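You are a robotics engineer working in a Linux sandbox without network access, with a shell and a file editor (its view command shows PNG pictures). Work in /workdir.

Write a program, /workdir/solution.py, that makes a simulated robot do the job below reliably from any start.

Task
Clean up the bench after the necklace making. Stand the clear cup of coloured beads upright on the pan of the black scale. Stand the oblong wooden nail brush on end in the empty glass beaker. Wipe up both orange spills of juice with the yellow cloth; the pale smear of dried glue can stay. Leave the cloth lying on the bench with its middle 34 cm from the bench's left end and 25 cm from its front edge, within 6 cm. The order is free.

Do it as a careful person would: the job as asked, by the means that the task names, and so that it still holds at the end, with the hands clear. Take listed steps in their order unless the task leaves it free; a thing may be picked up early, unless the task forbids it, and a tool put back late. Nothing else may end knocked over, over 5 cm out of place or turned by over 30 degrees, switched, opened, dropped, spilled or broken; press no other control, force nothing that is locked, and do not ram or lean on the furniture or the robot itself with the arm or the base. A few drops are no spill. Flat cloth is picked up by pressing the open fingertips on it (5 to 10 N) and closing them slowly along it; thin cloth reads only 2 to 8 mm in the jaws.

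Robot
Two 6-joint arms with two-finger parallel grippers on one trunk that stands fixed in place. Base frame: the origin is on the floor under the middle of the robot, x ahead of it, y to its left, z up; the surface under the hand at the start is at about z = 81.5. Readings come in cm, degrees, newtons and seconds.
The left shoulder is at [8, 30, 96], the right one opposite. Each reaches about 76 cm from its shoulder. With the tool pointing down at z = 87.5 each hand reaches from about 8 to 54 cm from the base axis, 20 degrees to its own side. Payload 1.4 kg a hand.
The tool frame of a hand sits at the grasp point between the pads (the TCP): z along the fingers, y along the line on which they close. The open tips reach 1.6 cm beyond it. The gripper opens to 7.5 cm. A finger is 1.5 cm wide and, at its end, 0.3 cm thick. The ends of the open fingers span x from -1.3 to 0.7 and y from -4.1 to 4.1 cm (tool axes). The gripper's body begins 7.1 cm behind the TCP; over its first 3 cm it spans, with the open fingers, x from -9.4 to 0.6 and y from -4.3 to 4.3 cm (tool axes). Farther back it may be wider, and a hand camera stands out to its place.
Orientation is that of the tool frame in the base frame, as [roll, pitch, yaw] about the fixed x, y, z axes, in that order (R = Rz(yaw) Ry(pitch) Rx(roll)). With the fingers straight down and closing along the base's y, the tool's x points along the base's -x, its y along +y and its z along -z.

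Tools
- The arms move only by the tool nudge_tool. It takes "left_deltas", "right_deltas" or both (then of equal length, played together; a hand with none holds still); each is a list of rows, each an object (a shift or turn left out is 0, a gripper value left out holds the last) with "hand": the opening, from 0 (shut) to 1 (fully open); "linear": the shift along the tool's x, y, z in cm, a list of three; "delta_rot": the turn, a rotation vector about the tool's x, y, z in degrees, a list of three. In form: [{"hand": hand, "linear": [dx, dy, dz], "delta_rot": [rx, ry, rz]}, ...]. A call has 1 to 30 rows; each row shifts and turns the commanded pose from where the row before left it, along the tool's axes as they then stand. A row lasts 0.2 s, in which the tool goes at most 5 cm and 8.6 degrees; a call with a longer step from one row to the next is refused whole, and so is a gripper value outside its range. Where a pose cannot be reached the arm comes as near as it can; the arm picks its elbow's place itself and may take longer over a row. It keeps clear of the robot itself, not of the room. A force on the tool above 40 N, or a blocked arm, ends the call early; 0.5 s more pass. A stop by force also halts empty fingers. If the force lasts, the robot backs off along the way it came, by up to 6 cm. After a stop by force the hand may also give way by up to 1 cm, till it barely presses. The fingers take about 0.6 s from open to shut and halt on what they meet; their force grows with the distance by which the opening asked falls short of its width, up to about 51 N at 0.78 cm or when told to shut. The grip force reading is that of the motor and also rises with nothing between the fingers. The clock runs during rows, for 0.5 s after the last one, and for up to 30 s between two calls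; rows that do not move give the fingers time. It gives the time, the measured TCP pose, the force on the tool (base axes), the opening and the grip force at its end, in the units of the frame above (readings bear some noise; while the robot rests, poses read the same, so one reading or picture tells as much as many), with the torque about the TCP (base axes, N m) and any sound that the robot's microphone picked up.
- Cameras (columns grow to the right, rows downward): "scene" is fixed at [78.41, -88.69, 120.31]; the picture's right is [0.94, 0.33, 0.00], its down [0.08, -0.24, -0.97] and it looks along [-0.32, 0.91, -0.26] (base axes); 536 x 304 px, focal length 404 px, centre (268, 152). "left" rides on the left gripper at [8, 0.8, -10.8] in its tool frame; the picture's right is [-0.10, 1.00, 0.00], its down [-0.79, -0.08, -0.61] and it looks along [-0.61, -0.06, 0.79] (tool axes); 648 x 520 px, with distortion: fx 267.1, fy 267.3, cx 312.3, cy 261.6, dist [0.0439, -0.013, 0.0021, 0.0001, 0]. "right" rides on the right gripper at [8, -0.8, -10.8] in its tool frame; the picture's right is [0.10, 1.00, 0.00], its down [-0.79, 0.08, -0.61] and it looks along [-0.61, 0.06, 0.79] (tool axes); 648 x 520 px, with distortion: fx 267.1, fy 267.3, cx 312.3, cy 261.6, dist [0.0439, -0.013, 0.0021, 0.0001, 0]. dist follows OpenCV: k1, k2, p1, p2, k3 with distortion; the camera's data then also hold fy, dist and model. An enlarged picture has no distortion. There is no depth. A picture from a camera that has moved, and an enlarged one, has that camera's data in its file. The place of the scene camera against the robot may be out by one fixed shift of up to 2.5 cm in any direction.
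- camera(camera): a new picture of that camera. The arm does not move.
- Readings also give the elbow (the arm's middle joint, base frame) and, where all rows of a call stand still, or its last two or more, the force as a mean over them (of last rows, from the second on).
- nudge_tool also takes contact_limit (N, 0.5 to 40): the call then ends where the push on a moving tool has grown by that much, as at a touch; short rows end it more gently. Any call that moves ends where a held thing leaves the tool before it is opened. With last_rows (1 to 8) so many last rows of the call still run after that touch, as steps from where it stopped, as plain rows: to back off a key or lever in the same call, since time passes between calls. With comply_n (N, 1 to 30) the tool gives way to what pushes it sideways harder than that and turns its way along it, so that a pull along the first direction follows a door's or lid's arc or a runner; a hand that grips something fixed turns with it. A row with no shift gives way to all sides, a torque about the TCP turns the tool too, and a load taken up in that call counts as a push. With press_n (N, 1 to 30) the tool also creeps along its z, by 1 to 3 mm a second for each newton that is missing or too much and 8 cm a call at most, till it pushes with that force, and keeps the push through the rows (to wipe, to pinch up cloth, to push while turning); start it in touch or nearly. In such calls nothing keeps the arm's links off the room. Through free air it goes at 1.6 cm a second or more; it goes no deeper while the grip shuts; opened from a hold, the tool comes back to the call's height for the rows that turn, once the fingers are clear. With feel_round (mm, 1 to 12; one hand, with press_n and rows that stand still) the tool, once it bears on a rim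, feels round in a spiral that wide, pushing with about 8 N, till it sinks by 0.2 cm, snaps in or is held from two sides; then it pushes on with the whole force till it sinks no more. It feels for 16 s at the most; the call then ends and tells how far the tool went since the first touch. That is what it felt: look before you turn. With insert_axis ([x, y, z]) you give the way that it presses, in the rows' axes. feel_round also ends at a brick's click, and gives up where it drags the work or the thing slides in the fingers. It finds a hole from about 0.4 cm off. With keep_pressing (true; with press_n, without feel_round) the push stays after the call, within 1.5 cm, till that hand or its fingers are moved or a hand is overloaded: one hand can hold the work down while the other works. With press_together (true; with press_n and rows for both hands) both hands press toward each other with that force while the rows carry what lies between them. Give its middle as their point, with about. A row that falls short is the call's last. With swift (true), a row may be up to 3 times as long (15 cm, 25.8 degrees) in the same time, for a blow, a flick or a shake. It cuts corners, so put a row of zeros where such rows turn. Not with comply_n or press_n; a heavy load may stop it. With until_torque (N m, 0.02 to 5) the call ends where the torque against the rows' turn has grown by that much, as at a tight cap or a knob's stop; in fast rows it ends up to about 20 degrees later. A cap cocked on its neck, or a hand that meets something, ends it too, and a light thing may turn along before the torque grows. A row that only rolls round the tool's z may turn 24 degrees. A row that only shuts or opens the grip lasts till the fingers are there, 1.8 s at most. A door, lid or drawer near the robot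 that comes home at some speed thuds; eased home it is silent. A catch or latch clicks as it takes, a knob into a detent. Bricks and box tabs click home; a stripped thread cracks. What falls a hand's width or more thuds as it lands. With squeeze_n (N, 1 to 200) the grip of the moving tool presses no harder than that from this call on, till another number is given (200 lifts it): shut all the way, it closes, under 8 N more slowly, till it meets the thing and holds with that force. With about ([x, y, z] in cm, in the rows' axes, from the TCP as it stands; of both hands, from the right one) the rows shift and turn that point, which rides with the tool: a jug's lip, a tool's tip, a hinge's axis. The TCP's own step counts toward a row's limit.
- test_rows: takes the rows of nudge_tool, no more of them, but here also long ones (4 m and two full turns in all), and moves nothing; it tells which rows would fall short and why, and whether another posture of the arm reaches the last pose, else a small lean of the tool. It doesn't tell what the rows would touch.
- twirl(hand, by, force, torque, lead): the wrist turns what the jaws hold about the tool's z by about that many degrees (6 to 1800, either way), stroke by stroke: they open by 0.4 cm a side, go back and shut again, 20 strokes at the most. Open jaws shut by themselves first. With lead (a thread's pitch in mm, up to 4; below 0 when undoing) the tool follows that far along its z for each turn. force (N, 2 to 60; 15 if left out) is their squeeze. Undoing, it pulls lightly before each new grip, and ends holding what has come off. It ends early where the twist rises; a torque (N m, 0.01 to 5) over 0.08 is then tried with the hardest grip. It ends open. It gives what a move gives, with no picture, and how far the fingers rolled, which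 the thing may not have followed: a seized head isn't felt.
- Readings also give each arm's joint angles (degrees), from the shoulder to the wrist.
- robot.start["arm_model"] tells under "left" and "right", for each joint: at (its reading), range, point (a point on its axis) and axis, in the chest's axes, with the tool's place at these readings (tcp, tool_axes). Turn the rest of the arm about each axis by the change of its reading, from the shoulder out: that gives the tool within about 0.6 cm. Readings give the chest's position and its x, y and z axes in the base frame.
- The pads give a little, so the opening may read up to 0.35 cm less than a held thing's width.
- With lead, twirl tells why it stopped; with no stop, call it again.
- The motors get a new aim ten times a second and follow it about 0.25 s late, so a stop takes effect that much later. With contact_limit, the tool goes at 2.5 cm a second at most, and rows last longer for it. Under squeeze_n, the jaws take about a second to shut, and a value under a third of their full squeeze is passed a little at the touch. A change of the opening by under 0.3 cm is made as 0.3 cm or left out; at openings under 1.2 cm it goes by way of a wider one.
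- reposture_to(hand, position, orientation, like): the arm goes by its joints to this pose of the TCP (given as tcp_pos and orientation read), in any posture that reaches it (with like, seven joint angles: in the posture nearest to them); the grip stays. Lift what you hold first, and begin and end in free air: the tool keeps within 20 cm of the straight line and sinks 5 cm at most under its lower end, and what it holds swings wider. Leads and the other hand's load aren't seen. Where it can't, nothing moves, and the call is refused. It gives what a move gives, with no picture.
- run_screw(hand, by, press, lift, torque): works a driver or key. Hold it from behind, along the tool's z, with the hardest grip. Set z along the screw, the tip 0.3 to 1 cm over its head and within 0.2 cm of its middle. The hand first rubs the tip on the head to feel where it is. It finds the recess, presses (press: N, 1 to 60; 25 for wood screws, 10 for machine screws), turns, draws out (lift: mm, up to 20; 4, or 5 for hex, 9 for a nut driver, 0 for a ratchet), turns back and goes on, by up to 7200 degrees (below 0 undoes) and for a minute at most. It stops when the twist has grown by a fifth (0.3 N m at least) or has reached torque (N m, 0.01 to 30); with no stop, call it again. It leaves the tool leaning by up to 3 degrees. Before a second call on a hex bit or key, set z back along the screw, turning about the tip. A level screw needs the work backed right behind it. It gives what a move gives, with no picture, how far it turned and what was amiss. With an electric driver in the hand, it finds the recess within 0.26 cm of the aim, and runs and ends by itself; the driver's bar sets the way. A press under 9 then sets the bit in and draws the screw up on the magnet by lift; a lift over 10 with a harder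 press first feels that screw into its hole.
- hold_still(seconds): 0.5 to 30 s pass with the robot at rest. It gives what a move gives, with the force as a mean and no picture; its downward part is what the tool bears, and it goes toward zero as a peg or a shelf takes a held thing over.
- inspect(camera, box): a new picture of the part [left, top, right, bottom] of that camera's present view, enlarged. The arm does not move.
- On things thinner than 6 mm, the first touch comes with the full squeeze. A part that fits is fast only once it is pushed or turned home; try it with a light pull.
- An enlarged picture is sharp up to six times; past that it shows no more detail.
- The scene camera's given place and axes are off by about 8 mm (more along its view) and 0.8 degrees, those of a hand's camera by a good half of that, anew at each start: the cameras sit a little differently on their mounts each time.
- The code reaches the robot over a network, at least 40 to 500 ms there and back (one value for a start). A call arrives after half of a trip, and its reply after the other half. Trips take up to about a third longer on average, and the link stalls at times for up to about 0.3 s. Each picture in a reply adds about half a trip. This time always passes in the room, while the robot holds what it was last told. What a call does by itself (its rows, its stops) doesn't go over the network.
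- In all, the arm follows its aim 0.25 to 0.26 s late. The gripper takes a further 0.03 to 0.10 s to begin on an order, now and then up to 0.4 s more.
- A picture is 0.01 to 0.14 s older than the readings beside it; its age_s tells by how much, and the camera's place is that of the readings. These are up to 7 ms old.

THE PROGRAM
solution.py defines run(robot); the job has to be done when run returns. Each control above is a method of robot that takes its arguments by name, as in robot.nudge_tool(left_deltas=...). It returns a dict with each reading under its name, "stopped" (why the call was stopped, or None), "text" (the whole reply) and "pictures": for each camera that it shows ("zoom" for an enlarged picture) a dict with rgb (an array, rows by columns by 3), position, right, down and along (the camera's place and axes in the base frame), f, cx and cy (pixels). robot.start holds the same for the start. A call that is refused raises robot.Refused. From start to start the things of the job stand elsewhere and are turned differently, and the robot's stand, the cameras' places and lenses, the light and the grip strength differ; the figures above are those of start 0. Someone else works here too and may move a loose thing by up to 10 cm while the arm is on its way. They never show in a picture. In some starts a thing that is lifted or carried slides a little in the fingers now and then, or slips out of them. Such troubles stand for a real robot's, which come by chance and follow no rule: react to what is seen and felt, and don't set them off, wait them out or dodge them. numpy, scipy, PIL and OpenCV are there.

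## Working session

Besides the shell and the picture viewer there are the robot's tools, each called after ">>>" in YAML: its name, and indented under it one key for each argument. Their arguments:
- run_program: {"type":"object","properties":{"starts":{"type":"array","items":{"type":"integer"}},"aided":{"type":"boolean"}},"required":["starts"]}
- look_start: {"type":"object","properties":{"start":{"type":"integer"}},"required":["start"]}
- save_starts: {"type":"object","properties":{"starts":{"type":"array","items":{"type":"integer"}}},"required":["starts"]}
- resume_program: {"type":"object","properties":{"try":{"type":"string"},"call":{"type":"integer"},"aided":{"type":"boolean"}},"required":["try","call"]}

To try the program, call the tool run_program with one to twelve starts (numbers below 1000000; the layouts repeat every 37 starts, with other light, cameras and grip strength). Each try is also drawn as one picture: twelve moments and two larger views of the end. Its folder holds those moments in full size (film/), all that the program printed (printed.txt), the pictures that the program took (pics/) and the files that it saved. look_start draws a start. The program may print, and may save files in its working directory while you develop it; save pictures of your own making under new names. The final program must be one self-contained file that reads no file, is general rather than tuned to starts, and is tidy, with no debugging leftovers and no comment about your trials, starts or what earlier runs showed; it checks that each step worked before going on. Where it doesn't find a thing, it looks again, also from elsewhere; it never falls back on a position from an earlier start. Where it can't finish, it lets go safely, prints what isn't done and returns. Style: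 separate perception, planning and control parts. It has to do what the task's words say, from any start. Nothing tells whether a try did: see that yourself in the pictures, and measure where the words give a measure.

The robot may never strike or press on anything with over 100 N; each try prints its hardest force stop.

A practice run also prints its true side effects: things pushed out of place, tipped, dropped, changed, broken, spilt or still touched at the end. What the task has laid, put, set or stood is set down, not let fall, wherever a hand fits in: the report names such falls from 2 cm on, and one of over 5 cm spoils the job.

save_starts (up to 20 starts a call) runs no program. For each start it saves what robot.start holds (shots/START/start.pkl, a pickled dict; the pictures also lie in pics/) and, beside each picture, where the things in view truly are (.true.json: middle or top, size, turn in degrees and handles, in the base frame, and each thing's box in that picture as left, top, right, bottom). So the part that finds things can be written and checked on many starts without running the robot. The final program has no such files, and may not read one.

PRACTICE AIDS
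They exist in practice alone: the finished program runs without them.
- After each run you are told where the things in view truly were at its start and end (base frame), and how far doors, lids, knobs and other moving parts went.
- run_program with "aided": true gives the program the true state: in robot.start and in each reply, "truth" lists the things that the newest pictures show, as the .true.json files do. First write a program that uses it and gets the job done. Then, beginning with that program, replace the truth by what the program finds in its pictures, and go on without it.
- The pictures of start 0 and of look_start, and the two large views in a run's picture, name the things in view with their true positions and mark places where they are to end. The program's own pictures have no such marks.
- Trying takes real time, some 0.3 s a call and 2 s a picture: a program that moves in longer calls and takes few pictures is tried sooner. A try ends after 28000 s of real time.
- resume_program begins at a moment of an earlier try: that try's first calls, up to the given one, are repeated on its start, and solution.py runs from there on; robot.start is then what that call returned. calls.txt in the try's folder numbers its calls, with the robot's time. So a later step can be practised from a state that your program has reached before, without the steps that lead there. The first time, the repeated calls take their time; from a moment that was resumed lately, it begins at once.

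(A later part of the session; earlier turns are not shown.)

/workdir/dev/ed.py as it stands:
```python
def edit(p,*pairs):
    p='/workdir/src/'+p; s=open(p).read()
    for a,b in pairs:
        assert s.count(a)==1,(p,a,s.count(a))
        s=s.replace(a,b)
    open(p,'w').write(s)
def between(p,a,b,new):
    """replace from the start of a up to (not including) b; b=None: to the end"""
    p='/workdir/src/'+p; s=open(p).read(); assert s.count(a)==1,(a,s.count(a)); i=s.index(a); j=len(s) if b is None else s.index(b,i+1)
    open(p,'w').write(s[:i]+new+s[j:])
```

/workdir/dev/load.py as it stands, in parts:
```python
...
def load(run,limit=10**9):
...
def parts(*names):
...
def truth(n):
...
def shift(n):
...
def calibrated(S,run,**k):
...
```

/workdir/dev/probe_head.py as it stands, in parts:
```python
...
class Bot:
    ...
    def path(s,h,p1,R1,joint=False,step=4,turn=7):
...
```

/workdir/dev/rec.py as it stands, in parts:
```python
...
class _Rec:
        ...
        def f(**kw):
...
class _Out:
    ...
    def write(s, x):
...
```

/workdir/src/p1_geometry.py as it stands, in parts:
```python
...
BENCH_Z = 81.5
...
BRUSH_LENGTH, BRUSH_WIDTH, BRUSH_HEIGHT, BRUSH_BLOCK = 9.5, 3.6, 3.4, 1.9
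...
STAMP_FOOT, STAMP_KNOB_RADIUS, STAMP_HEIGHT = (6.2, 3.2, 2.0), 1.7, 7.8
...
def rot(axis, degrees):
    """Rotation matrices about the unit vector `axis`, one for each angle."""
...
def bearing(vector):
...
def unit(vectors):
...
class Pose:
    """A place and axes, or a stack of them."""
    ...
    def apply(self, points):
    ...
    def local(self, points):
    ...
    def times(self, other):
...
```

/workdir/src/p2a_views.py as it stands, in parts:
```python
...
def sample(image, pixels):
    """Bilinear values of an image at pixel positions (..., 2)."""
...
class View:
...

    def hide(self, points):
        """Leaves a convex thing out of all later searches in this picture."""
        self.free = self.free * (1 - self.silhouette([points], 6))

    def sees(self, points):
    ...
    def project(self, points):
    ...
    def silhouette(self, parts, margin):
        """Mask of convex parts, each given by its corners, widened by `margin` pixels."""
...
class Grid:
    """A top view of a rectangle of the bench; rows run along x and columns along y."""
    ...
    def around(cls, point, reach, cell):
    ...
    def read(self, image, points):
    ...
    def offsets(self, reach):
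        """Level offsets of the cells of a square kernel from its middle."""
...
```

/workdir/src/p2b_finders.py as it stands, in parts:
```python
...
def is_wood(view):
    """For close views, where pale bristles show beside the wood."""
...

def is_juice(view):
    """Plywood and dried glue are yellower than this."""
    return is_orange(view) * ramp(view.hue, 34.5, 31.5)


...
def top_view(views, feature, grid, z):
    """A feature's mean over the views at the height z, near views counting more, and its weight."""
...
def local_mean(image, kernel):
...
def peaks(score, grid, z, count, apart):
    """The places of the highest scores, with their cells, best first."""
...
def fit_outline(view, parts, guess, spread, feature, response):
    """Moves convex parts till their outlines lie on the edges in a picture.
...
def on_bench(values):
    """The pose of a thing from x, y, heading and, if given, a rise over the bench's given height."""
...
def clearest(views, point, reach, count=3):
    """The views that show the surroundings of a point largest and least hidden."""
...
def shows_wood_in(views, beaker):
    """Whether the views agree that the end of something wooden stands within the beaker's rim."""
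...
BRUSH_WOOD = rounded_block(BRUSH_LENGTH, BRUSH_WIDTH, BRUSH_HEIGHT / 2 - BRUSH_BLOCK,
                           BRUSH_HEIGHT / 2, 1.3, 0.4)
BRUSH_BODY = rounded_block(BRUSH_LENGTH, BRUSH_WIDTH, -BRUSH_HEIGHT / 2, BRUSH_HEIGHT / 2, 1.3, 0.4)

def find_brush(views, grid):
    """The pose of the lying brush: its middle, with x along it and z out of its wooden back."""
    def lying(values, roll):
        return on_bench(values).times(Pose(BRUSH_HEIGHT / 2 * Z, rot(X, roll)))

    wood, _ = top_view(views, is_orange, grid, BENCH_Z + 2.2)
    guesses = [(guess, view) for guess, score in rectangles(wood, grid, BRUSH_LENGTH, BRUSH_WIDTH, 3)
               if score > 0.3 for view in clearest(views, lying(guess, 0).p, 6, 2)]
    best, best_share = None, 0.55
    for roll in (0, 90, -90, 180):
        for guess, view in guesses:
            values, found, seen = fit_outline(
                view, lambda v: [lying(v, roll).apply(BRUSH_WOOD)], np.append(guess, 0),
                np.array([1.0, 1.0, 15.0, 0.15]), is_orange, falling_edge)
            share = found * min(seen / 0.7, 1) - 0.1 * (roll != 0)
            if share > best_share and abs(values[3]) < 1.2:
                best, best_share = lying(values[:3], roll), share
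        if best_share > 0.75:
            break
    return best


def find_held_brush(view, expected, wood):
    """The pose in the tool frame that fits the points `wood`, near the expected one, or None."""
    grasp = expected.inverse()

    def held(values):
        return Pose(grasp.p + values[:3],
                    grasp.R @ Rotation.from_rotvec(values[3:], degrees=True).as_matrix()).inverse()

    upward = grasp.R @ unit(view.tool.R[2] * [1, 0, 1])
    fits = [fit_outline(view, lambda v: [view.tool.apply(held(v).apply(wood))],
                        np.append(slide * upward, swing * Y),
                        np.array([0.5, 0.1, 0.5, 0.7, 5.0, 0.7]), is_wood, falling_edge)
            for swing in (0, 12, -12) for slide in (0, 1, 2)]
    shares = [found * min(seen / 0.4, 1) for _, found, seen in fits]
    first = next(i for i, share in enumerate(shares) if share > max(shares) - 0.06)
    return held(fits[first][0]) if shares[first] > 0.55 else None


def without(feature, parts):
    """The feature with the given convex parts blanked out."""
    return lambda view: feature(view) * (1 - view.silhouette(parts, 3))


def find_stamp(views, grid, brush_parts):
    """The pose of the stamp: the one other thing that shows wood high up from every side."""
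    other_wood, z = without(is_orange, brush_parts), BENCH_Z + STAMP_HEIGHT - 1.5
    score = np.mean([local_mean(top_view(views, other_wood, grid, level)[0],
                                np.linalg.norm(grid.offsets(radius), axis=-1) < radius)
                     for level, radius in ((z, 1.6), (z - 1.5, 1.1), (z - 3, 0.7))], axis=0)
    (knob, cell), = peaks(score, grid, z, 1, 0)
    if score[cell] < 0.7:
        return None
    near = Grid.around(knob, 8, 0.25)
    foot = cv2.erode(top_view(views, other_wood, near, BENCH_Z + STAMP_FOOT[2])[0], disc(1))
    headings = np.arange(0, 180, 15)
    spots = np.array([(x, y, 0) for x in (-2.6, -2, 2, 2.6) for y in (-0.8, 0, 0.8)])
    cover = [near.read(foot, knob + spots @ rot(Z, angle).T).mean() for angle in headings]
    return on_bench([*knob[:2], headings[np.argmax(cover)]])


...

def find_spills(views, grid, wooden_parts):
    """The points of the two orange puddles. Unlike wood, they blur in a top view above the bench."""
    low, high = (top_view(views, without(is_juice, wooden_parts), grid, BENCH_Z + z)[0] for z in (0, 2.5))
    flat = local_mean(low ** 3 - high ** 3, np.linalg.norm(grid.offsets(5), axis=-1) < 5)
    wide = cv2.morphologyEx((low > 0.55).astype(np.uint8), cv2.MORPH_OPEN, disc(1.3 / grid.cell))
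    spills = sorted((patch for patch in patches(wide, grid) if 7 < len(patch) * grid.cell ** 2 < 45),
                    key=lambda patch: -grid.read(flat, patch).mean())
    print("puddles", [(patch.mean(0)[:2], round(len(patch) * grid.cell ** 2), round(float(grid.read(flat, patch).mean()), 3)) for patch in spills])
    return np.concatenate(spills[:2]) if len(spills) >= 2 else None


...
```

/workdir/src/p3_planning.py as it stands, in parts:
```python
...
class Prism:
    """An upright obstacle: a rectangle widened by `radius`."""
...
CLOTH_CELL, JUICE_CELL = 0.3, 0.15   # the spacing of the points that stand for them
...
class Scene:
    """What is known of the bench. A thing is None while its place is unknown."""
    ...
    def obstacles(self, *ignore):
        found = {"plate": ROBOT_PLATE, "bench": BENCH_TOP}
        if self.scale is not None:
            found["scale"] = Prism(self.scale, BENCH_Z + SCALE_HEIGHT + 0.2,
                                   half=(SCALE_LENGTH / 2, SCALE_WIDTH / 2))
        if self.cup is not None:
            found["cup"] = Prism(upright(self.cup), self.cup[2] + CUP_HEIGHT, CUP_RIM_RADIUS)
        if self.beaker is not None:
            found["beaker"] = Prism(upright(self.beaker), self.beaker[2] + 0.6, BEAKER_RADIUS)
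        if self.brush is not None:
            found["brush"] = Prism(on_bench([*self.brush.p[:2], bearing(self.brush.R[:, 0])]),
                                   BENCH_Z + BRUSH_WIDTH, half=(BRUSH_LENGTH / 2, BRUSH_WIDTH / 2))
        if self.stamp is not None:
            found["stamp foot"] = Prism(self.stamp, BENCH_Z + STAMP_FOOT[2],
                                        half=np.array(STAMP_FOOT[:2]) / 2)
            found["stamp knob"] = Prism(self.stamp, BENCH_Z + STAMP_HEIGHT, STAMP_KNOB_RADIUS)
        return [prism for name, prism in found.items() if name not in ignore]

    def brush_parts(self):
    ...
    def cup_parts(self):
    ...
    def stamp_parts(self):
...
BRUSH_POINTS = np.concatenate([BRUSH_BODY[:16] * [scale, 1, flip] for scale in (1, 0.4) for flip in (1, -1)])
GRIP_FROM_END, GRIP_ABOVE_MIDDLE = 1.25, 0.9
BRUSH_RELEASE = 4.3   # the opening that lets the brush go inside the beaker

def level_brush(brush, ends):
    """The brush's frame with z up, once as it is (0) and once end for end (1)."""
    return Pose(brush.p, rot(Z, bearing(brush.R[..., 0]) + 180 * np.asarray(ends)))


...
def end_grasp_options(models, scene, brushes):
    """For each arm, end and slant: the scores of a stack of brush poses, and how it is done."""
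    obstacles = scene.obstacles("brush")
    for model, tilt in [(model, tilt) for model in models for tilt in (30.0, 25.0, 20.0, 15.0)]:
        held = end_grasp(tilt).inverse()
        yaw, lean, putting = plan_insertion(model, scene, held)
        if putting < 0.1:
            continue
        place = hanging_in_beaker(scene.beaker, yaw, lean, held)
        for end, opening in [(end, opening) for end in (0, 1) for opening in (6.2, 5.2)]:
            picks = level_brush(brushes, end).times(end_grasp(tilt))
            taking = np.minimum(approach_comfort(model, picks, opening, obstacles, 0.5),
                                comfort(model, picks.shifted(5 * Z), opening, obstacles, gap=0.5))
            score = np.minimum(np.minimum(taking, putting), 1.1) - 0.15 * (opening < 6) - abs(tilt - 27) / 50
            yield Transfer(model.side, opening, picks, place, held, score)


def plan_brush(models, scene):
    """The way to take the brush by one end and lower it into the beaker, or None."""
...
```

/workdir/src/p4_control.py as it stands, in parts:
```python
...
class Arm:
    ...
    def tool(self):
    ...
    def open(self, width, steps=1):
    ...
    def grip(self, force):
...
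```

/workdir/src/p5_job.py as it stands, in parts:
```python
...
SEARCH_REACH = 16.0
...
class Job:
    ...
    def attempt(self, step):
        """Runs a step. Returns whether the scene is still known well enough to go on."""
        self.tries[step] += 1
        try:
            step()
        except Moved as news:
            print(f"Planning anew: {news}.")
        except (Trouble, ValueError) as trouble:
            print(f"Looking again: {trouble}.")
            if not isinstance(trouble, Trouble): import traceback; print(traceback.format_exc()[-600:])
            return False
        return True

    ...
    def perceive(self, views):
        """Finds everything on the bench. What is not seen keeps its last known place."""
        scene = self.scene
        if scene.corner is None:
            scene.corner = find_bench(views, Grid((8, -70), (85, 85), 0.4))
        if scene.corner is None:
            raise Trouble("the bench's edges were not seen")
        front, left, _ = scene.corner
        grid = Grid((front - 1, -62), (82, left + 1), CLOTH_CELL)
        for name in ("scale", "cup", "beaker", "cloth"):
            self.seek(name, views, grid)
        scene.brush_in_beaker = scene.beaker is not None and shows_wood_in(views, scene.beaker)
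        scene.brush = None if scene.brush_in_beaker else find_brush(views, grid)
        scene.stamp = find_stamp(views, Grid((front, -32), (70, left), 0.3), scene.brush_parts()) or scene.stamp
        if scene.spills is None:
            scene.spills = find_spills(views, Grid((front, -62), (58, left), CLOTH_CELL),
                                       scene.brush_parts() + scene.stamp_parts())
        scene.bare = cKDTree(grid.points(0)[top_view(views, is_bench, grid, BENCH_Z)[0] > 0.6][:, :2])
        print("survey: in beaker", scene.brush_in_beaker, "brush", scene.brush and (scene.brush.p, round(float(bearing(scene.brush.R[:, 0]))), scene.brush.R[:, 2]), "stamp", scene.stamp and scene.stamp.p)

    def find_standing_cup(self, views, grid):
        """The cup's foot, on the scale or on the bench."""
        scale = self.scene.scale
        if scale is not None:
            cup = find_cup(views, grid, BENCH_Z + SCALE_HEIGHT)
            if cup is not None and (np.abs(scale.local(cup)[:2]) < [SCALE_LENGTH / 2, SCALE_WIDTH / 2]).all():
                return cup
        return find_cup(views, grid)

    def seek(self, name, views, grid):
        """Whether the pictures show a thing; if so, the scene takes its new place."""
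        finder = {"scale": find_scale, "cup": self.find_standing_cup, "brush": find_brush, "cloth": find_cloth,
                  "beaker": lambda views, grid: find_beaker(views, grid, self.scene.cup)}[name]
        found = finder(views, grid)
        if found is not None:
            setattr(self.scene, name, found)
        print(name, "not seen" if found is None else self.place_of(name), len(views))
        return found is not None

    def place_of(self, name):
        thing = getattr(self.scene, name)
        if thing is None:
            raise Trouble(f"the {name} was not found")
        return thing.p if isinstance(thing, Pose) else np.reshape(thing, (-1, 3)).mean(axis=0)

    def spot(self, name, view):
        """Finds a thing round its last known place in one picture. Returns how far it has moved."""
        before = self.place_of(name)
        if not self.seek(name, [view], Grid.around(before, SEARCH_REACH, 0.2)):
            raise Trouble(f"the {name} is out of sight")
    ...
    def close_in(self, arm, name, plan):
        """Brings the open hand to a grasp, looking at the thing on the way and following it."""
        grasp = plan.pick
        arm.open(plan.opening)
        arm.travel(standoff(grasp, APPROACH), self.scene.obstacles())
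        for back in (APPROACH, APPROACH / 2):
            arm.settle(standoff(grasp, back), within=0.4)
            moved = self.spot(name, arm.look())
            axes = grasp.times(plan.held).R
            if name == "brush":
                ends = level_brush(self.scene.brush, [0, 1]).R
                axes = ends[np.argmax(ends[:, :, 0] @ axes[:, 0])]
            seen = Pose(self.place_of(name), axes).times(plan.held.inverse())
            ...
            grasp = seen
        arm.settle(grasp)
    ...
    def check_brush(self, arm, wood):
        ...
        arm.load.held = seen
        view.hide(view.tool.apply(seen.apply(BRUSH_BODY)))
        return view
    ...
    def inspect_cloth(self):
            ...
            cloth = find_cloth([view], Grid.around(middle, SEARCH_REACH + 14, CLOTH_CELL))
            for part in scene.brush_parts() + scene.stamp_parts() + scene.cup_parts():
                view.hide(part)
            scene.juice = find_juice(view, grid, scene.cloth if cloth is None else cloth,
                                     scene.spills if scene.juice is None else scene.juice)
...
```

View /workdir/view/a.png

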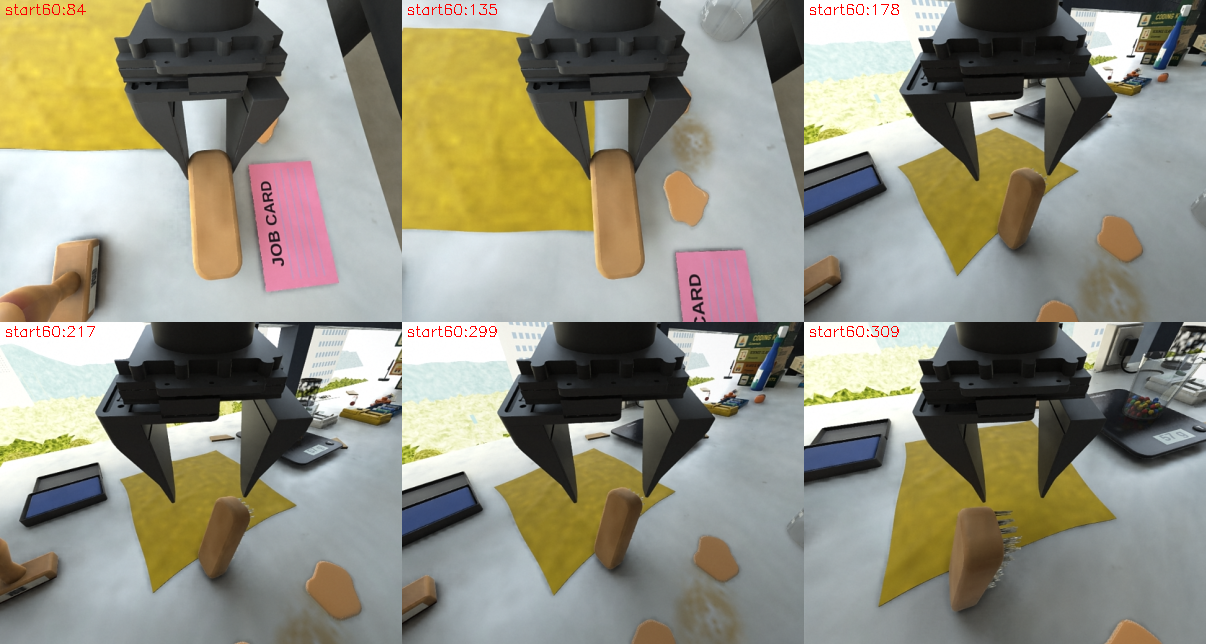

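```bash
cd /workdir && for d in runs/01[4-8]_*; do echo "$(basename $d): $(grep -h 'Planning anew\|Looking again' $d/out.txt | cut -c1-95 | sed 's/Looking again: //; s/Planning anew: //; s/the left arm stopped: stopped//' | head -3 | tr '\n' '|')"; done; grep -h "held brush" runs/01[5-8]_*/out.txt | sed 's/array//g' | awk '{print}' | cut -c1-75 | awk -F'[][,]+' '{ if ($6+0>2.9 || $4+0<2.3) print }' | head; python dev/tr.py 015_start23 60 75 | cut -c1-170
```

```text
014_start0: [52 93s] the brush has moved.|
014_start32: [79 149s] the beaker is out of sight.|[79 149s] no free way for the brush.|[79 149s] no free way for the brush.|
015_start23: [43 76s] the beaker was not found.|[104 178s]  in row 7 (left hand): the held thing le|
015_start27: [78 147s] the beaker is out of sight.|[122 223s] the brush is out of sight.|[165 293s] the beaker is out of sight.|
015_start32: [55 98s] the brush has moved.|[84 150s] no free route for the arm.|[133 231s] no free route for the arm.|
015_start4: [49 86s] the brush was not found.|[93 160s] the beaker is out of sight.|[188 320s] the brush was not found.|
016_start1: 
016_start10: [82 143s] the beaker is out of sight.|[143 242s] the beaker is out of sight.|[205 340s] the beaker is out of sight.|
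016_start22: 
016_start27: [89 157s]  in row 7 (left hand): the held thing lef|
016_start32: [60 103s] the brush has moved.|[105 187s] the right hand cannot rise.|[105 187s] the right hand cannot rise.|
016_start4: 
017_start43: 
017_start44: 
017_start45: 
017_start46: 
017_start50: 
017_start51: 
018_start15: [114 205s] something holds the right hand back.|
018_start35: [116 211s] something holds the right hand back.|
018_start36: 
018_start47: 
018_start60: [85 158s]  in row 7 (left hand): the held thing lef|[136 236s]  in row 7 (left hand): the held thing le|[178 300s] the brush is out of sight.|
018_start69: [82 146s] the beaker is out of sight.|[172 306s] something holds the left hand back.|[227 396s] something holds the left hand back.|
[210 378s] held brush 3.51 (([ 2.76, -0.06,  3.  ]), ([ 0.14, -4.24,  0.88]
[146 257s] held brush 3.49 (([ 2.12, -0.07,  4.39]), ([-0.08, -6.92,  0.71]
[150 263s] held brush 3.49 (([ 2.2 , -0.1 ,  4.12]), ([-0.1 , -4.01, -0.25]
[77 136s] held brush 3.39 (([1.67, 0.06, 4.1 ]), ([ -0.17, -12.84,  -0.11])
[80 146s] held brush 3.39 (([1.63, 0.07, 4.37]), ([-0.13,  1.02,  0.33]))
[83 149s] held brush 3.39 (([1.55, 0.04, 4.43]), ([-0.03,  0.62, -0.47]))
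60 l 104s 14 cmd [-33.9  19.1  -0.4] tcp [ 21.3  51.5 102.1] tilt 2 F [3.0, 3.6, 3.0] w 7.47 0.2  
61 r 105s 4 cmd [3.4 4.2 0.3] tcp [ 25.2 -47.8 102.4] tilt 2 F [2.8, -2.9, 4.1] w 7.51 0.0  
62 camera
63 r 107s 7 cmd [ 3.1 16.9  0.3] tcp [ 29.3 -31.1 102.6] tilt 2 F [1.6, -0.3, 0.9] w 7.51 0.1  
64 camera
65 r 109s 7 cmd [-8.2 11.6 -0.1] tcp [ 25.6 -17.7 102.4] tilt 2 F [0.0, -0.1, -1.6] w 7.51 0.1  
66 camera
67 r 112s 7 cmd [-9.9 10.3  0.1] tcp [ 16.7  -6.8 102.4] tilt 2 F [-0.9, -1.5, -1.7] w 7.51 0.0  
68 camera
69 r 114s 8 cmd [17.5  4.5  8.9] tcp [ 35.6  -1.1 107.2] tilt 25 F [2.2, 2.7, 3.6] w 7.51 0.1  
70 camera
71 r 117s 10 cmd [  2.2 -26.8  -0.2] tcp [ 46.9 -24.9 106.8] tilt 25 F [-2.9, 0.3, -1.9] w 7.51 0.2  
72 camera
73 r 120s 14 cmd [-33.6 -19.3  -0.5] tcp [ 21.5 -51.9 102.3] tilt 2 F [3.5, -2.8, 2.4] w 7.51 0.1  
74 l 127s 3 cmd [0. 0. 0.] tcp [ 21.2  51.5 102.1] tilt 2 F [1.9, 1.6, 0.4] w 6.26 0.0  
75 l 129s 9 cmd [22.3  5.3 -5.2] tcp [43.5 49.9 93.5] tilt 16 F [-7.8, -3.3, -2.3] w 6.26 0.1  
```

```bash
cd /workdir
cat > solution.py <<'E'
import numpy as np
from scipy.spatial.transform import Rotation as R
def run(robot):
    def show(t,r): print(t,r['time'],r['left_tcp_pos'],r['left_orientation'],r['left_wrist_force'],r['left_gripper_width'],r['stopped']); return r
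    r=show('s',robot.start)
    A=R.from_euler('xyz',r['left_orientation'],degrees=True).as_matrix(); down=(-A[2]).tolist()
    r=show('press',robot.nudge_tool(left_deltas=[{}]*8,press_n=7,insert_axis=down))
    r=show('shut',robot.nudge_tool(left_deltas=[{'hand':float(w)} for w in np.linspace(5/7.5,0,13)[1:]]+[{},{}],press_n=7,insert_axis=down,squeeze_n=50))
    for i in range(5):
        r=show('up',robot.nudge_tool(left_deltas=[{'linear':(A[2]*.4).tolist()}]*2))
    robot.camera(camera='left')
E
```

```text
(no output)
```

>>> resume_program:
  try: "018_start69"
  call: 166

```text
start 69: the program ran to its end; ended at 305 s after 8 calls; force stops 0; side effects: cloth was laid on the spill, not wiped over it; picture: runs/019_start69/film.png
truly, at the start (base frame, cm): bead cup middle [39.1, -23.3, 85.8], turned 86.0 degrees; kitchen scale pan top [61.8, -38.0, 83.3], turned -90.0 degrees; nail brush middle [42.4, 11.8, 83.2], turned -37.0 degrees; lab beaker middle [31.6, -21.2, 86.2], turned -48.0 degrees; cleaning cloth middle [56.2, -9.2, 81.6], its own corners [[43.9, 3.4, 81.6], [43.5, -20.5, 81.7], [67.7, -21.2, 81.6], [68.1, 2.7, 81.6]], 100% lying open; kitchen scale middle [60.0, -38.0, 82.4], turned -90.0 degrees; kitchen scale tare button middle [51.4, -43.5, 83.4], slid to -0.0 (shut 0.0, open 0.2); plywood offcut middle [52.0, -49.0, 81.8], turned -40.0 degrees; rubber stamp middle [53.0, 15.0, 85.4], turned -90.0 degrees; index card middle [32.0, 12.0, 81.6], turned -90.0 degrees; plywood offcut middle [73.0, -27.0, 81.8], turned -110.0 degrees; battery charger middle [66.0, -60.0, 82.9], turned -90.0 degrees; ink pad middle [70.0, 11.0, 82.3], turned -90.0 degrees; tools drawer middle [36.2, -7.0, 55.4], slid to 0.0 (shut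 0.0, open 35.0)
truly, at the end (base frame, cm): bead cup middle [60.8, -38.2, 87.6], turned 52.0 degrees; kitchen scale pan top [61.8, -38.0, 83.3], turned -90.0 degrees; nail brush middle [32.1, -14.9, 86.6], turned 108.0 degrees; lab beaker middle [31.6, -14.6, 86.2], turned -46.0 degrees; cleaning cloth middle [56.5, -9.5, 81.6], its own corners [[43.9, 2.6, 81.6], [44.1, -21.1, 81.7], [68.3, -21.1, 81.6], [68.0, 2.7, 81.6]], 100% lying open; long workbench top [56.0, -60.0, 81.5], turned -90.0 degrees; index card middle [32.0, 12.0, 81.6], turned -90.0 degrees; ink pad middle [70.0, 11.0, 82.3], turned -90.0 degrees; tools drawer middle [36.2, -7.0, 55.4], slid to 0.0 (shut 0.0, open 35.0); plywood offcut middle [73.0, -27.0, 81.8], turned -110.0 degrees; kitchen scale middle [60.0, -38.0, 82.4], turned -90.0 degrees; kitchen scale tare button middle [51.4, -43.5, 83.4], slid to -0.0 (shut 0.0, open 0.2); plywood offcut middle [52.0, -49.0, 81.8], turned -40.0 degrees
truly, parts that move: kitchen scale tare button slides from 0 (shut) to 2 (open) mm: -0 at the start, -0 to -0 on the way, -0 at the end; tools drawer slides from 0 (shut) to 350 (open) mm: 0 at the start, 0 to 0 on the way, 0 at the end
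s 288.7 [46.84, -7.7, 84.24] [178.1, 24.7, 103.5] [-1.6, 2.8, 0.9] 5.01 None
press 290.9 [47.23, -8.18, 83.89] [177.3, 26.2, 103.3] [4.9, -3.1, 6.6] 5.01 None
shut 299.7 [48.16, -9.43, 83.71] [175.3, 30.2, 102.1] [1.3, -0.7, 10.1] 0.0 None
up 300.7 [48.1, -9.44, 83.78] [175.3, 30.1, 102.0] [3.8, -4.1, 7.0] 0.0 None
up 301.6 [47.99, -9.38, 83.78] [175.5, 29.9, 102.1] [-5.1, 2.8, 4.0] 0.0 None
up 302.6 [47.54, -8.89, 83.84] [176.4, 28.3, 102.6] [-4.9, 4.6, 2.0] 0.0 None
up 303.6 [47.25, -8.56, 83.88] [177.2, 27.2, 103.0] [-4.8, 3.9, 1.8] 0.0 None
up 304.6 [46.67, -7.95, 84.07] [178.4, 25.4, 103.6] [-7.9, 6.2, -0.1] 0.0 None
```

```bash
cd /workdir
python - <<'E'
import sys; sys.path.insert(0,'/workdir/dev')
from load import *
o=[]
for n in range(37):
    T=truth(n); s=shift(n)
    if 'lab beaker' in T:
        b=np.array(T['lab beaker']['centre'])-s; o.append((round(np.hypot(b[0]-34.1,b[1]-2)-6.3,1),n,b[:2].round(0).tolist()))
print(sorted(o)[:12], len(o))
E
python dev/pm.py 4 0.5 018_start69:298,300,302,304,315,319,321,325; python - <<'E'
import sys; sys.path.insert(0,'/workdir/dev')
from load import *
L=load('018_start69'); print([i for i,x in enumerate(L) if x[0]=='camera' and 290<i<335])
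L=load('018_start60'); print([i for i,x in enumerate(L) if x[0]=='camera' and 135<i<310])
E
```

```text
[(np.float64(2.3), 32, [32.0, -6.0]), (np.float64(4.7), 35, [36.0, -9.0]), (np.float64(5.4), 36, [33.0, -10.0]), (np.float64(6.4), 14, [32.0, -10.0]), (np.float64(7.1), 10, [24.0, -6.0]), (np.float64(8.3), 23, [26.0, -10.0]), (np.float64(8.4), 15, [24.0, -8.0]), (np.float64(8.5), 18, [39.0, -12.0]), (np.float64(8.6), 20, [28.0, -12.0]), (np.float64(9.1), 19, [24.0, -10.0]), (np.float64(9.2), 27, [27.0, -12.0]), (np.float64(9.3), 24, [32.0, -13.0])] 37
[291, 295, 299, 301, 303, 305, 307, 309, 311, 313, 316, 318, 320, 322, 324, 326, 328, 330, 333]
[142, 144, 146, 148, 150, 152, 154, 156, 159, 161, 163, 165, 167, 169, 171, 173, 178, 182, 184, 186, 188, 190, 192, 194, 196, 198, 200, 202, 204, 206, 208, 210, 212, 217, 222, 224, 226, 228, 230, 232, 234, 236, 239, 241, 243, 245, 247, 249, 251, 253, 258, 263, 265, 267, 269, 271, 273, 275, 277, 280, 282, 284, 286, 288, 290, 292, 294, 299, 303, 305, 309]Traceback (most recent call last):
  File "/workdir/dev/pm.py", line 13, in <module>
    cv2.imwrite('/workdir/view/a.png',np.vstack([np.hstack(ims[i:i+cols]) for i in range(0,len(ims),cols)]))
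                                      ~~~~~~~~~^^^^^^^^^^^^^^^^^^^^^^^^^^^^^^^^^^^^^^^^^^^^^^^^^^^^^^^^^^^^
    return _nx.concatenate(arrs, 0, dtype=dtype, casting=casting)
           ~~~~~~~~~~~~~~~^^^^^^^^^^^^^^^^^^^^^^^^^^^^^^^^^^^^^^^
ValueError: need at least one array to concatenate
```

```bash
cd /workdir && cp -r src /tmp/src_ctx5a && python - <<'E'
import sys; sys.path.insert(0,'dev')
from ed import *
edit('p2b_finders.py',
('def find_brush(views, grid):','def find_lying_brush(views, grid):'),
('''def find_held_brush(''','''def wooden_column(views, grid, levels):
    """Where wood shows from every side within each (height, radius) of `levels`, or None."""
    score = np.mean([local_mean(top_view(views, is_orange, grid, BENCH_Z + z)[0],
                                np.linalg.norm(grid.offsets(radius), axis=-1) < radius)
                     for z, radius in levels], axis=0)
    (point, cell), = peaks(score, grid, BENCH_Z, 1, 0)
    print("column", point, score[cell])
    return point if score[cell] > 0.7 else None


def bare_back_share(views, brush):
    """How much more plain wood the views show on the brush's back than on its bristle side."""
    face = np.array([(x, y, 0) for x in np.linspace(-3.3, 3.3, 12) for y in (-0.7, 0, 0.7)])
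    shares = []
    for sense, z in ((1, BRUSH_HEIGHT / 2), (-1, BRUSH_HEIGHT / 2 - BRUSH_BLOCK)):
        points = brush.apply(face + z * Z)
        weights = [view.sees(points) * max(sense * unit(brush.local(view.camera.p))[2], 0) ** 2 for view in views]
        wood = [sample(is_wood(view), view.project(points)) for view in views]
        shares.append((np.sum(np.multiply(weights, wood)) + 0.7) / (np.sum(weights) + 1))
    print("faces", shares)
    return shares[0] - shares[1]


def find_standing_brush(views, grid):
    """The pose of the brush if it stands on end, with x pointing up."""
    def standing(values, turn=0):
        block = (BRUSH_HEIGHT - BRUSH_BLOCK) / 2
        return on_bench(values + [0, 0, turn, 0]).times(Pose(block * X + BRUSH_LENGTH / 2 * Z, rot(Y, -90)))

    foot = wooden_column(views, grid, ((8.3, 0.8), (5, 0.8), (1.5, 0.8)))
    if foot is None:
        return None
    fits = [fit_outline(view, lambda v: [standing(v).apply(BRUSH_WOOD)], np.array([*foot[:2], yaw, 0]),
                        np.array([1.0, 1.0, 20.0, 0.15]), is_orange, falling_edge)
            for view in clearest(views, foot + 5 * Z, 4, 2) for yaw in (0, 45, 90, 135)]
    print([(f[0].round(1).tolist(), round(f[1], 2), round(f[2], 2)) for f in fits])
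    values, found, seen = max(fits, key=lambda fit: fit[1] * min(fit[2] / 0.7, 1))
    if found * min(seen / 0.7, 1) < 0.55:
        return None
    return standing(values * [1, 1, 1, 0], 180 * (bare_back_share(views, standing(values)) < 0))


def find_held_brush('''))
between('p2b_finders.py','def without(','    near = Grid.around(knob','''def find_stamp(views, grid):
    """The pose of the stamp, which shows by its wooden knob."""
    knob = wooden_column(views, grid, ((STAMP_HEIGHT - 1.5, 1.6), (STAMP_HEIGHT - 3, 1.1), (STAMP_HEIGHT - 4.5, 0.7)))
    if knob is None:
        return None
''')
edit('p2b_finders.py',('top_view(views, other_wood, near','top_view(views, is_orange, near'),
('def find_spills(views, grid, wooden_parts):','def find_spills(views, grid):'),('without(is_juice, wooden_parts)','is_juice'))
edit('p2a_views.py',('''    def hide(self, points):
        """Leaves a convex thing out of all later searches in this picture."""
        self.free = self.free * (1 - self.silhouette([points], 6))''','''    def hide(self, parts):
        """Leaves convex parts out of all later searches in this picture."""
        self.free = self.free * (1 - self.silhouette(parts, 5))'''))
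between('p5_job.py','        for name in ("scale", "cup", "beaker", "cloth"):','    def find_standing_cup','''        scene.bare = cKDTree(grid.points(0)[top_view(views, is_bench, grid, BENCH_Z)[0] > 0.6][:, :2])
        for name in ("scale", "cup", "cloth"):
            self.seek(name, views, grid)
        if scene.beaker is None or not self.seek("beaker", views, Grid.around(scene.beaker, SEARCH_REACH, 0.3)):
            self.seek("beaker", views, grid)
        self.perceive_wood(views, grid)
        if scene.spills is None:
            scene.spills = find_spills(views, Grid((front, -62), (58, left), CLOTH_CELL))
        print("survey: in beaker", scene.brush_in_beaker, "brush", scene.brush and (scene.brush.p, scene.brush.R[:, 0], scene.brush.R[:, 2]), "stamp", scene.stamp and scene.stamp.p)

    def perceive_wood(self, views, grid):
        """Finds the brush and the stamp. Both are wooden, so each is hidden once it is known."""
        scene = self.scene
        scene.brush_in_beaker = scene.beaker is not None and shows_wood_in(views, scene.beaker)
        scene.stamp = scene.stamp and find_stamp(views, Grid.around(scene.stamp.p, 4, 0.3))
        for view in views:
            view.hide(scene.stamp_parts())
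        scene.brush = None
        if not scene.brush_in_beaker:
            scene.brush = (scene.stamp and find_standing_brush(views, grid)) or find_lying_brush(views, grid)
        for view in views:
            view.hide(scene.brush_parts())
        scene.stamp = scene.stamp or find_stamp(views, Grid((scene.corner[0], -32), (70, scene.corner[1]), 0.3))
        for view in views:
            view.hide(scene.stamp_parts())

    def find_brush_again(self, views, grid):
        for view in views:
            view.hide(self.scene.stamp_parts())
        return (find_standing_brush if stands(self.scene.brush) else find_lying_brush)(views, grid)

''')
edit('p5_job.py',('"brush": find_brush, "cloth": find_cloth,\n                  "beaker"','"brush": self.find_brush_again,\n                  "cloth": find_cloth, "beaker"'),
('view.hide(view.tool.apply(seen.apply(BRUSH_BODY)))','view.hide([view.tool.times(seen).apply(BRUSH_BODY)])'),
('''            for part in scene.brush_parts() + scene.stamp_parts() + scene.cup_parts():
                view.hide(part)
''','''            view.hide(scene.brush_parts() + scene.stamp_parts() + scene.cup_parts())
'''),
('axes = ends[np.argmax(ends[:, :, 0] @ axes[:, 0])]','axes = ends[np.argmax(ends[:, :, 1] @ axes[:, 1])]'),
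('ends = level_brush(','ends = grasp_frame('))
edit('p3_planning.py',
('''            found["brush"] = Prism(on_bench([*self.brush.p[:2], bearing(self.brush.R[:, 0])]),
                                   BENCH_Z + BRUSH_WIDTH, half=(BRUSH_LENGTH / 2, BRUSH_WIDTH / 2))''',
'''            across = on_bench([*self.brush.p[:2], bearing(grasp_frame(self.brush, 0).R[:, 1])])
            found["brush"] = Prism(across, self.brush.apply(BRUSH_BODY)[:, 2].max() + 0.2,
                                   half=np.abs(across.local(self.brush.apply(BRUSH_BODY))).max(axis=0)[:2])'''),
('GRIP_FROM_END, GRIP_ABOVE_MIDDLE = 1.25, 0.9','GRIP_FROM_END, GRIP_ABOVE_MIDDLE = 1.5, 0.5'),
('''def level_brush(brush, ends):
    """The brush's frame with z up, once as it is (0) and once end for end (1)."""
    return Pose(brush.p, rot(Z, bearing(brush.R[..., 0]) + 180 * np.asarray(ends)))''',
'''def stands(brush):
    return np.all(brush.R[..., 2, 0] > 0.7)


def grasp_frame(brush, flips):
    """The brush's frame with z up if it lies: as it is (0), or turned half round the upright (1)."""
    axes = brush.R if stands(brush) else rot(Z, bearing(brush.R[..., 0]))
    return Pose(brush.p, rot(Z, 180 * np.asarray(flips)) @ axes)'''),
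('''    obstacles = scene.obstacles("brush")
    for model, tilt in [(model, tilt) for model in models for tilt in (30.0, 25.0, 20.0, 15.0)]:''',
'''    obstacles = scene.obstacles("brush")
    tilts = (60.0, 70.0, 50.0, 80.0, 40.0) if stands(brushes) else (25.0, 30.0, 20.0, 15.0)
    for model, tilt in [(model, tilt) for model in models for tilt in tilts]:'''),
('abs(tilt - 27) / 50','abs(tilt - tilts[0] - 2) / 50'))
import re
p='/workdir/src/p3_planning.py'; s=open(p).read().replace('level_brush(','grasp_frame('); open(p,'w').write(s)
E
cat dev/survtest.py; cat > dev/dbg11.py <<'E'
import sys,warnings; sys.path.insert(0,'/workdir/dev'); warnings.simplefilter('ignore')
from load import *
S=parts(); run=sys.argv[1]; M,V=calibrated(S,run); A=sorted(V['left']+V['right'],key=lambda v:v.call)
job=S.Job.__new__(S.Job); job.scene=S.Scene(); job.models=list(M.values())
import time
for a in sys.argv[2:]:
    t=time.time(); print('==',a)
    if '-' in a:
        lo,hi=map(int,a.split('-')); job.perceive([v for v in A if lo<=v.call<=hi])
        if job.scene.brush is not None:
            p=S.plan_brush(job.models,job.scene); print('plan',p and (p.side,p.score,p.pick.p,p.pick.R[:,2]))
    else:
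        try: job.spot('brush',[v for v in A if v.call==int(a)][0]); print(job.scene.brush.p,job.scene.brush.R[:,2])
        except S.Trouble as e: print(e)
    print('t',round(time.time()-t,1))
E
python dev/dbg11.py 018_start60 0-36 142-173 178 217 299 309 182-212 222-253 263-294 | grep -v "^scale\|^cup\|^cloth\|^puddles\|^wood" | sed 's/array//g; s/np.float64//g' | cut -c1-330
```

```text
"""survtest.py [runs...] : first survey of each run against the truth"""
import sys,warnings,re; sys.path.insert(0,'/workdir/dev'); warnings.simplefilter('ignore')
from load import *
from multiprocessing import Pool
def one(run):
    S=parts(); S.print=print if os.environ.get('V') else lambda *a:None
    n=int(run.split('start')[1]); T=truth(n)
    M,V=calibrated(S,run,limit=45); k=nsurvey(run); views=V['left'][:k]+V['right'][:k]
    job=S.Job.__new__(S.Job); job.scene=S.Scene(); job.models=list(M.values())
    try: job.perceive(views)
    except S.Trouble as t: return f'{run} {t}'
    sc=job.scene; out=run.ljust(13); sh=shift(n)
    def e(name,p,t):
        if p is None: return f' {name} NONE!!!'
        d=np.linalg.norm(np.asarray(p)[:2]-np.asarray(t)[:2]); return f' {name} {d:.1f}'+('!!!' if d>1.5 else '')
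    out+=e('corner',sc.corner,np.array([20,40,0])+sh)+e('scale',sc.scale and sc.scale.p,np.array([60,-23,0])+sh)+e('cup',sc.cup,T['bead cup']['centre'])
    out+=e('beaker',sc.beaker,T['lab beaker']['centre'])+e('brush',sc.brush and sc.brush.p,T['nail brush']['centre'])+e('stamp',sc.stamp and sc.stamp.p,np.array([53,30,0])+sh)
    out+=e('cloth',None if sc.cloth is None else sc.cloth.mean(0),T['cleaning cloth']['centre'])
    out+=e('spills',None if sc.spills is None else sc.spills.mean(0),np.array([34.1,8.5,0])+sh)+(f' {len(sc.spills)*.09:.0f}' if sc.spills is not None else '')+(' INBEAKER!!!' if sc.brush_in_beaker else '')
    return out
if __name__=='__main__':
    runs=sys.argv[1:] or sorted(os.path.basename(r) for r in glob.glob('/workdir/runs/*_start*') if int(os.path.basename(r)[:3])>=9 and os.path.exists(r+'/rec.pkl') and os.path.basename(r)[:3] not in ('010','011','012','013'))
    if os.environ.get("V"):
        for r in runs: print(one(r))
        sys.exit()
    with Pool(os.cpu_count()) as p:
        for o in p.imap(one,runs): print(o)
== 0-36
beaker [30.75 15.17 90.81] 16
column [58.  55.  81.5] 0.976607
survey: in beaker False brush (([45.01, 51.91, 83.2 ]), ([0.61, 0.79, 0.  ]), ([0., 0., 1.])) stamp [58.  55.  81.5]
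plan None
t 5.1
== 142-173
beaker [31.2  14.36 91.54] 16
column [58.5 55.5 81.5] 0.95681405
column [47.7 35.5 81.5] 0.8634433
[([48.0, 35.0, 8.4, 0.1], np.float32(0.3), 1.0), ([48.5, 36.0, 60.2, -0.0], np.float32(0.31), 0.96), ([48.5, 36.0, 61.9, -0.0], np.float32(0.3), 0.96), ([50.0, 35.8, 133.2, 0.0], np.float32(0.23), 0.89), ([47.7, 35.0, 29.3, 0.0], np.float32(0.42), 1.0), ([47.9, 35.2, 30.3, -0.1], np.float32(0.36), 1.0), ([47.8, 35.3, 79.4, -0.0]
survey: in beaker False brush (([49.92, 34.63, 83.2 ]), ([-0.79,  0.61,  0.  ]), ([0., 0., 1.])) stamp [58.5 55.5 81.5]
plan None
t 4.8
== 178
brush not seen 1
the brush is out of sight
t 0.8
== 217
brush [49.32 33.64 83.2 ] 1
[49.32 33.64 83.2 ] [0. 0. 1.]
t 0.9
== 299
brush not seen 1
the brush is out of sight
t 0.8
== 309
brush not seen 1
the brush is out of sight
t 0.8
== 182-212
beaker [30.74 15.23 90.93] 16
column [57.8 54.8 81.5] 0.9722347
column [48.6 34.9 81.5] 0.8238165
[([48.0, 35.0, 10.7, 0.0], np.float32(0.36), 1.0), ([47.6, 34.8, 51.6, 0.1], np.float32(0.46), 1.0), ([47.7, 34.4, 99.4, -0.0], np.float32(0.35), 1.0), ([48.1, 35.0, 175.6, -0.0], np.float32(0.34), 1.0), ([48.0, 35.0, 2.6, 0.0], np.float32(0.36), 1.0), ([47.7, 34.9, 45.6, 0.1], np.float32(0.41), 1.0), ([47.7, 34.5, 96.9, 0.0], n
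survey: in beaker False brush (([50.97, 34.98, 83.2 ]), ([-0.89,  0.46,  0.  ]), ([ 0.,  0., -1.])) stamp [57.8 54.8 81.5]
plan None
t 5.8
== 222-253
beaker [30.77 14.93 90.91] 16
column [58.3 55.6 81.5] 0.9725342
column [38.1 38.8 81.5] 0.8065793
[([37.7, 38.4, 24.5, 0.2], np.float32(0.45), 1.0), ([37.9, 38.7, 61.6, -0.0], np.float32(0.46), 1.0), ([37.9, 38.8, 62.8, -0.0], np.float32(0.46), 1.0), ([37.3, 38.5, 122.3, -0.1], np.float32(0.32), 1.0), ([37.6, 39.1, 42.9, 0.0], np.float32(0.24), 1.0), ([37.5, 39.2, 42.9, 0.0], np.float32(0.25), 1.0), ([37.5, 39.2, 58.8, 0.0],
survey: in beaker False brush (([51.04, 36.34, 83.2 ]), ([-0.97,  0.23,  0.  ]), ([-0.23, -0.97,  0.  ])) stamp [58.3 55.6 81.5]
plan None
t 6.3
== 263-294
beaker [30.77 14.94 90.89] 16
column [58.5 55.5 81.5] 0.9567325
column [47.7 35.5 81.5] 0.8665045
[([47.9, 35.2, 17.0, 0.1], np.float32(0.29), 0.97), ([48.6, 36.0, 60.1, -0.0], np.float32(0.32), 0.93), ([48.7, 36.0, 60.8, -0.0], np.float32(0.32), 0.93), ([50.0, 35.9, 139.4, 0.0], np.float32(0.2), 0.86), ([47.7, 35.0, 29.2, 0.0], np.float32(0.4), 1.0), ([47.7, 35.1, 44.2, 0.1], np.float32(0.38), 1.0), ([47.7, 35.4, 78.2, -0.0
survey: in beaker False brush (([49.91, 34.67, 83.2 ]), ([-0.79,  0.62,  0.  ]), ([0., 0., 1.])) stamp [58.5 55.5 81.5]
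plan None
t 4.6
```

```bash
cd /workdir && cat > dev/dbg12.py <<'E'
import sys,warnings; sys.path.insert(0,'/workdir/dev'); warnings.simplefilter('ignore')
from load import *
S=parts(); run='018_start60'; M,V=calibrated(S,run); A=sorted(V['left']+V['right'],key=lambda v:v.call)
foot=np.array([47.7,35.2,81.5]); ims=[]
def standing(values): return S.on_bench(values).times(S.Pose(.75*S.X+4.75*S.Z,S.rot(S.Y,-90)))
vs=S.clearest([v for v in A if 142<=v.call<=173],foot+5*S.Z,4,4)+[v for v in A if v.call in(178,217,299,309)]
for v in vs:
    fits=[S.fit_outline(v,lambda x:[standing(x).apply(S.BRUSH_WOOD)],np.array([*foot[:2],yaw,0]),np.array([1,1,20,.15]),S.is_orange,S.falling_edge) for yaw in (0,45,90,135)]
    f=max(fits,key=lambda f:f[1]); print(v.call,f)
    c=v.project(foot+4.7*S.Z); r=int(267*7/np.linalg.norm(v.camera.p-foot-4.7*S.Z)); k=300/(2*r)
    Mx=np.array([[k,0,-k*(c[0]-r)],[0,k,-k*(c[1]-r)]]); im=cv2.warpAffine(v.rgb[...,::-1].copy(),Mx,(300,300),flags=cv2.INTER_CUBIC)
    P=v.project(standing(f[0]).apply(S.BRUSH_WOOD))@Mx[:,:2].T+Mx[:,2]; cv2.polylines(im,[cv2.convexHull(P.astype(np.int32))],True,(255,0,0),1); ims.append(im[::-1,::-1])
cv2.imwrite('/workdir/view/a.png',np.vstack([np.hstack(ims[:4]),np.hstack(ims[4:])]))
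E
python dev/dbg12.py
```

```text
152 (array([47.6 , 34.67, 64.26,  0.08]), np.float32(0.36209908), 1.0)
154 (array([47.67, 34.96, 28.87,  0.04]), np.float32(0.40701756), 1.0)
148 (array([47.45, 35.13, 15.83,  0.03]), np.float32(0.26522535), 1.0)
142 (array([46.88, 35.22, 46.87, -0.04]), np.float32(0.4), 1.0)
178 (array([47.73, 35.04, 12.76,  0.3 ]), np.float32(0.4050633), 0.9875)
217 (array([48.02, 34.82, 23.64,  0.06]), np.float32(0.42307693), 0.975)
299 (array([47.76, 35.03, 12.61,  0.25]), np.float32(0.4), 1.0)
309 (array([47.36, 34.3 , 69.74,  0.48]), np.float32(0.35526314), 0.95)
```

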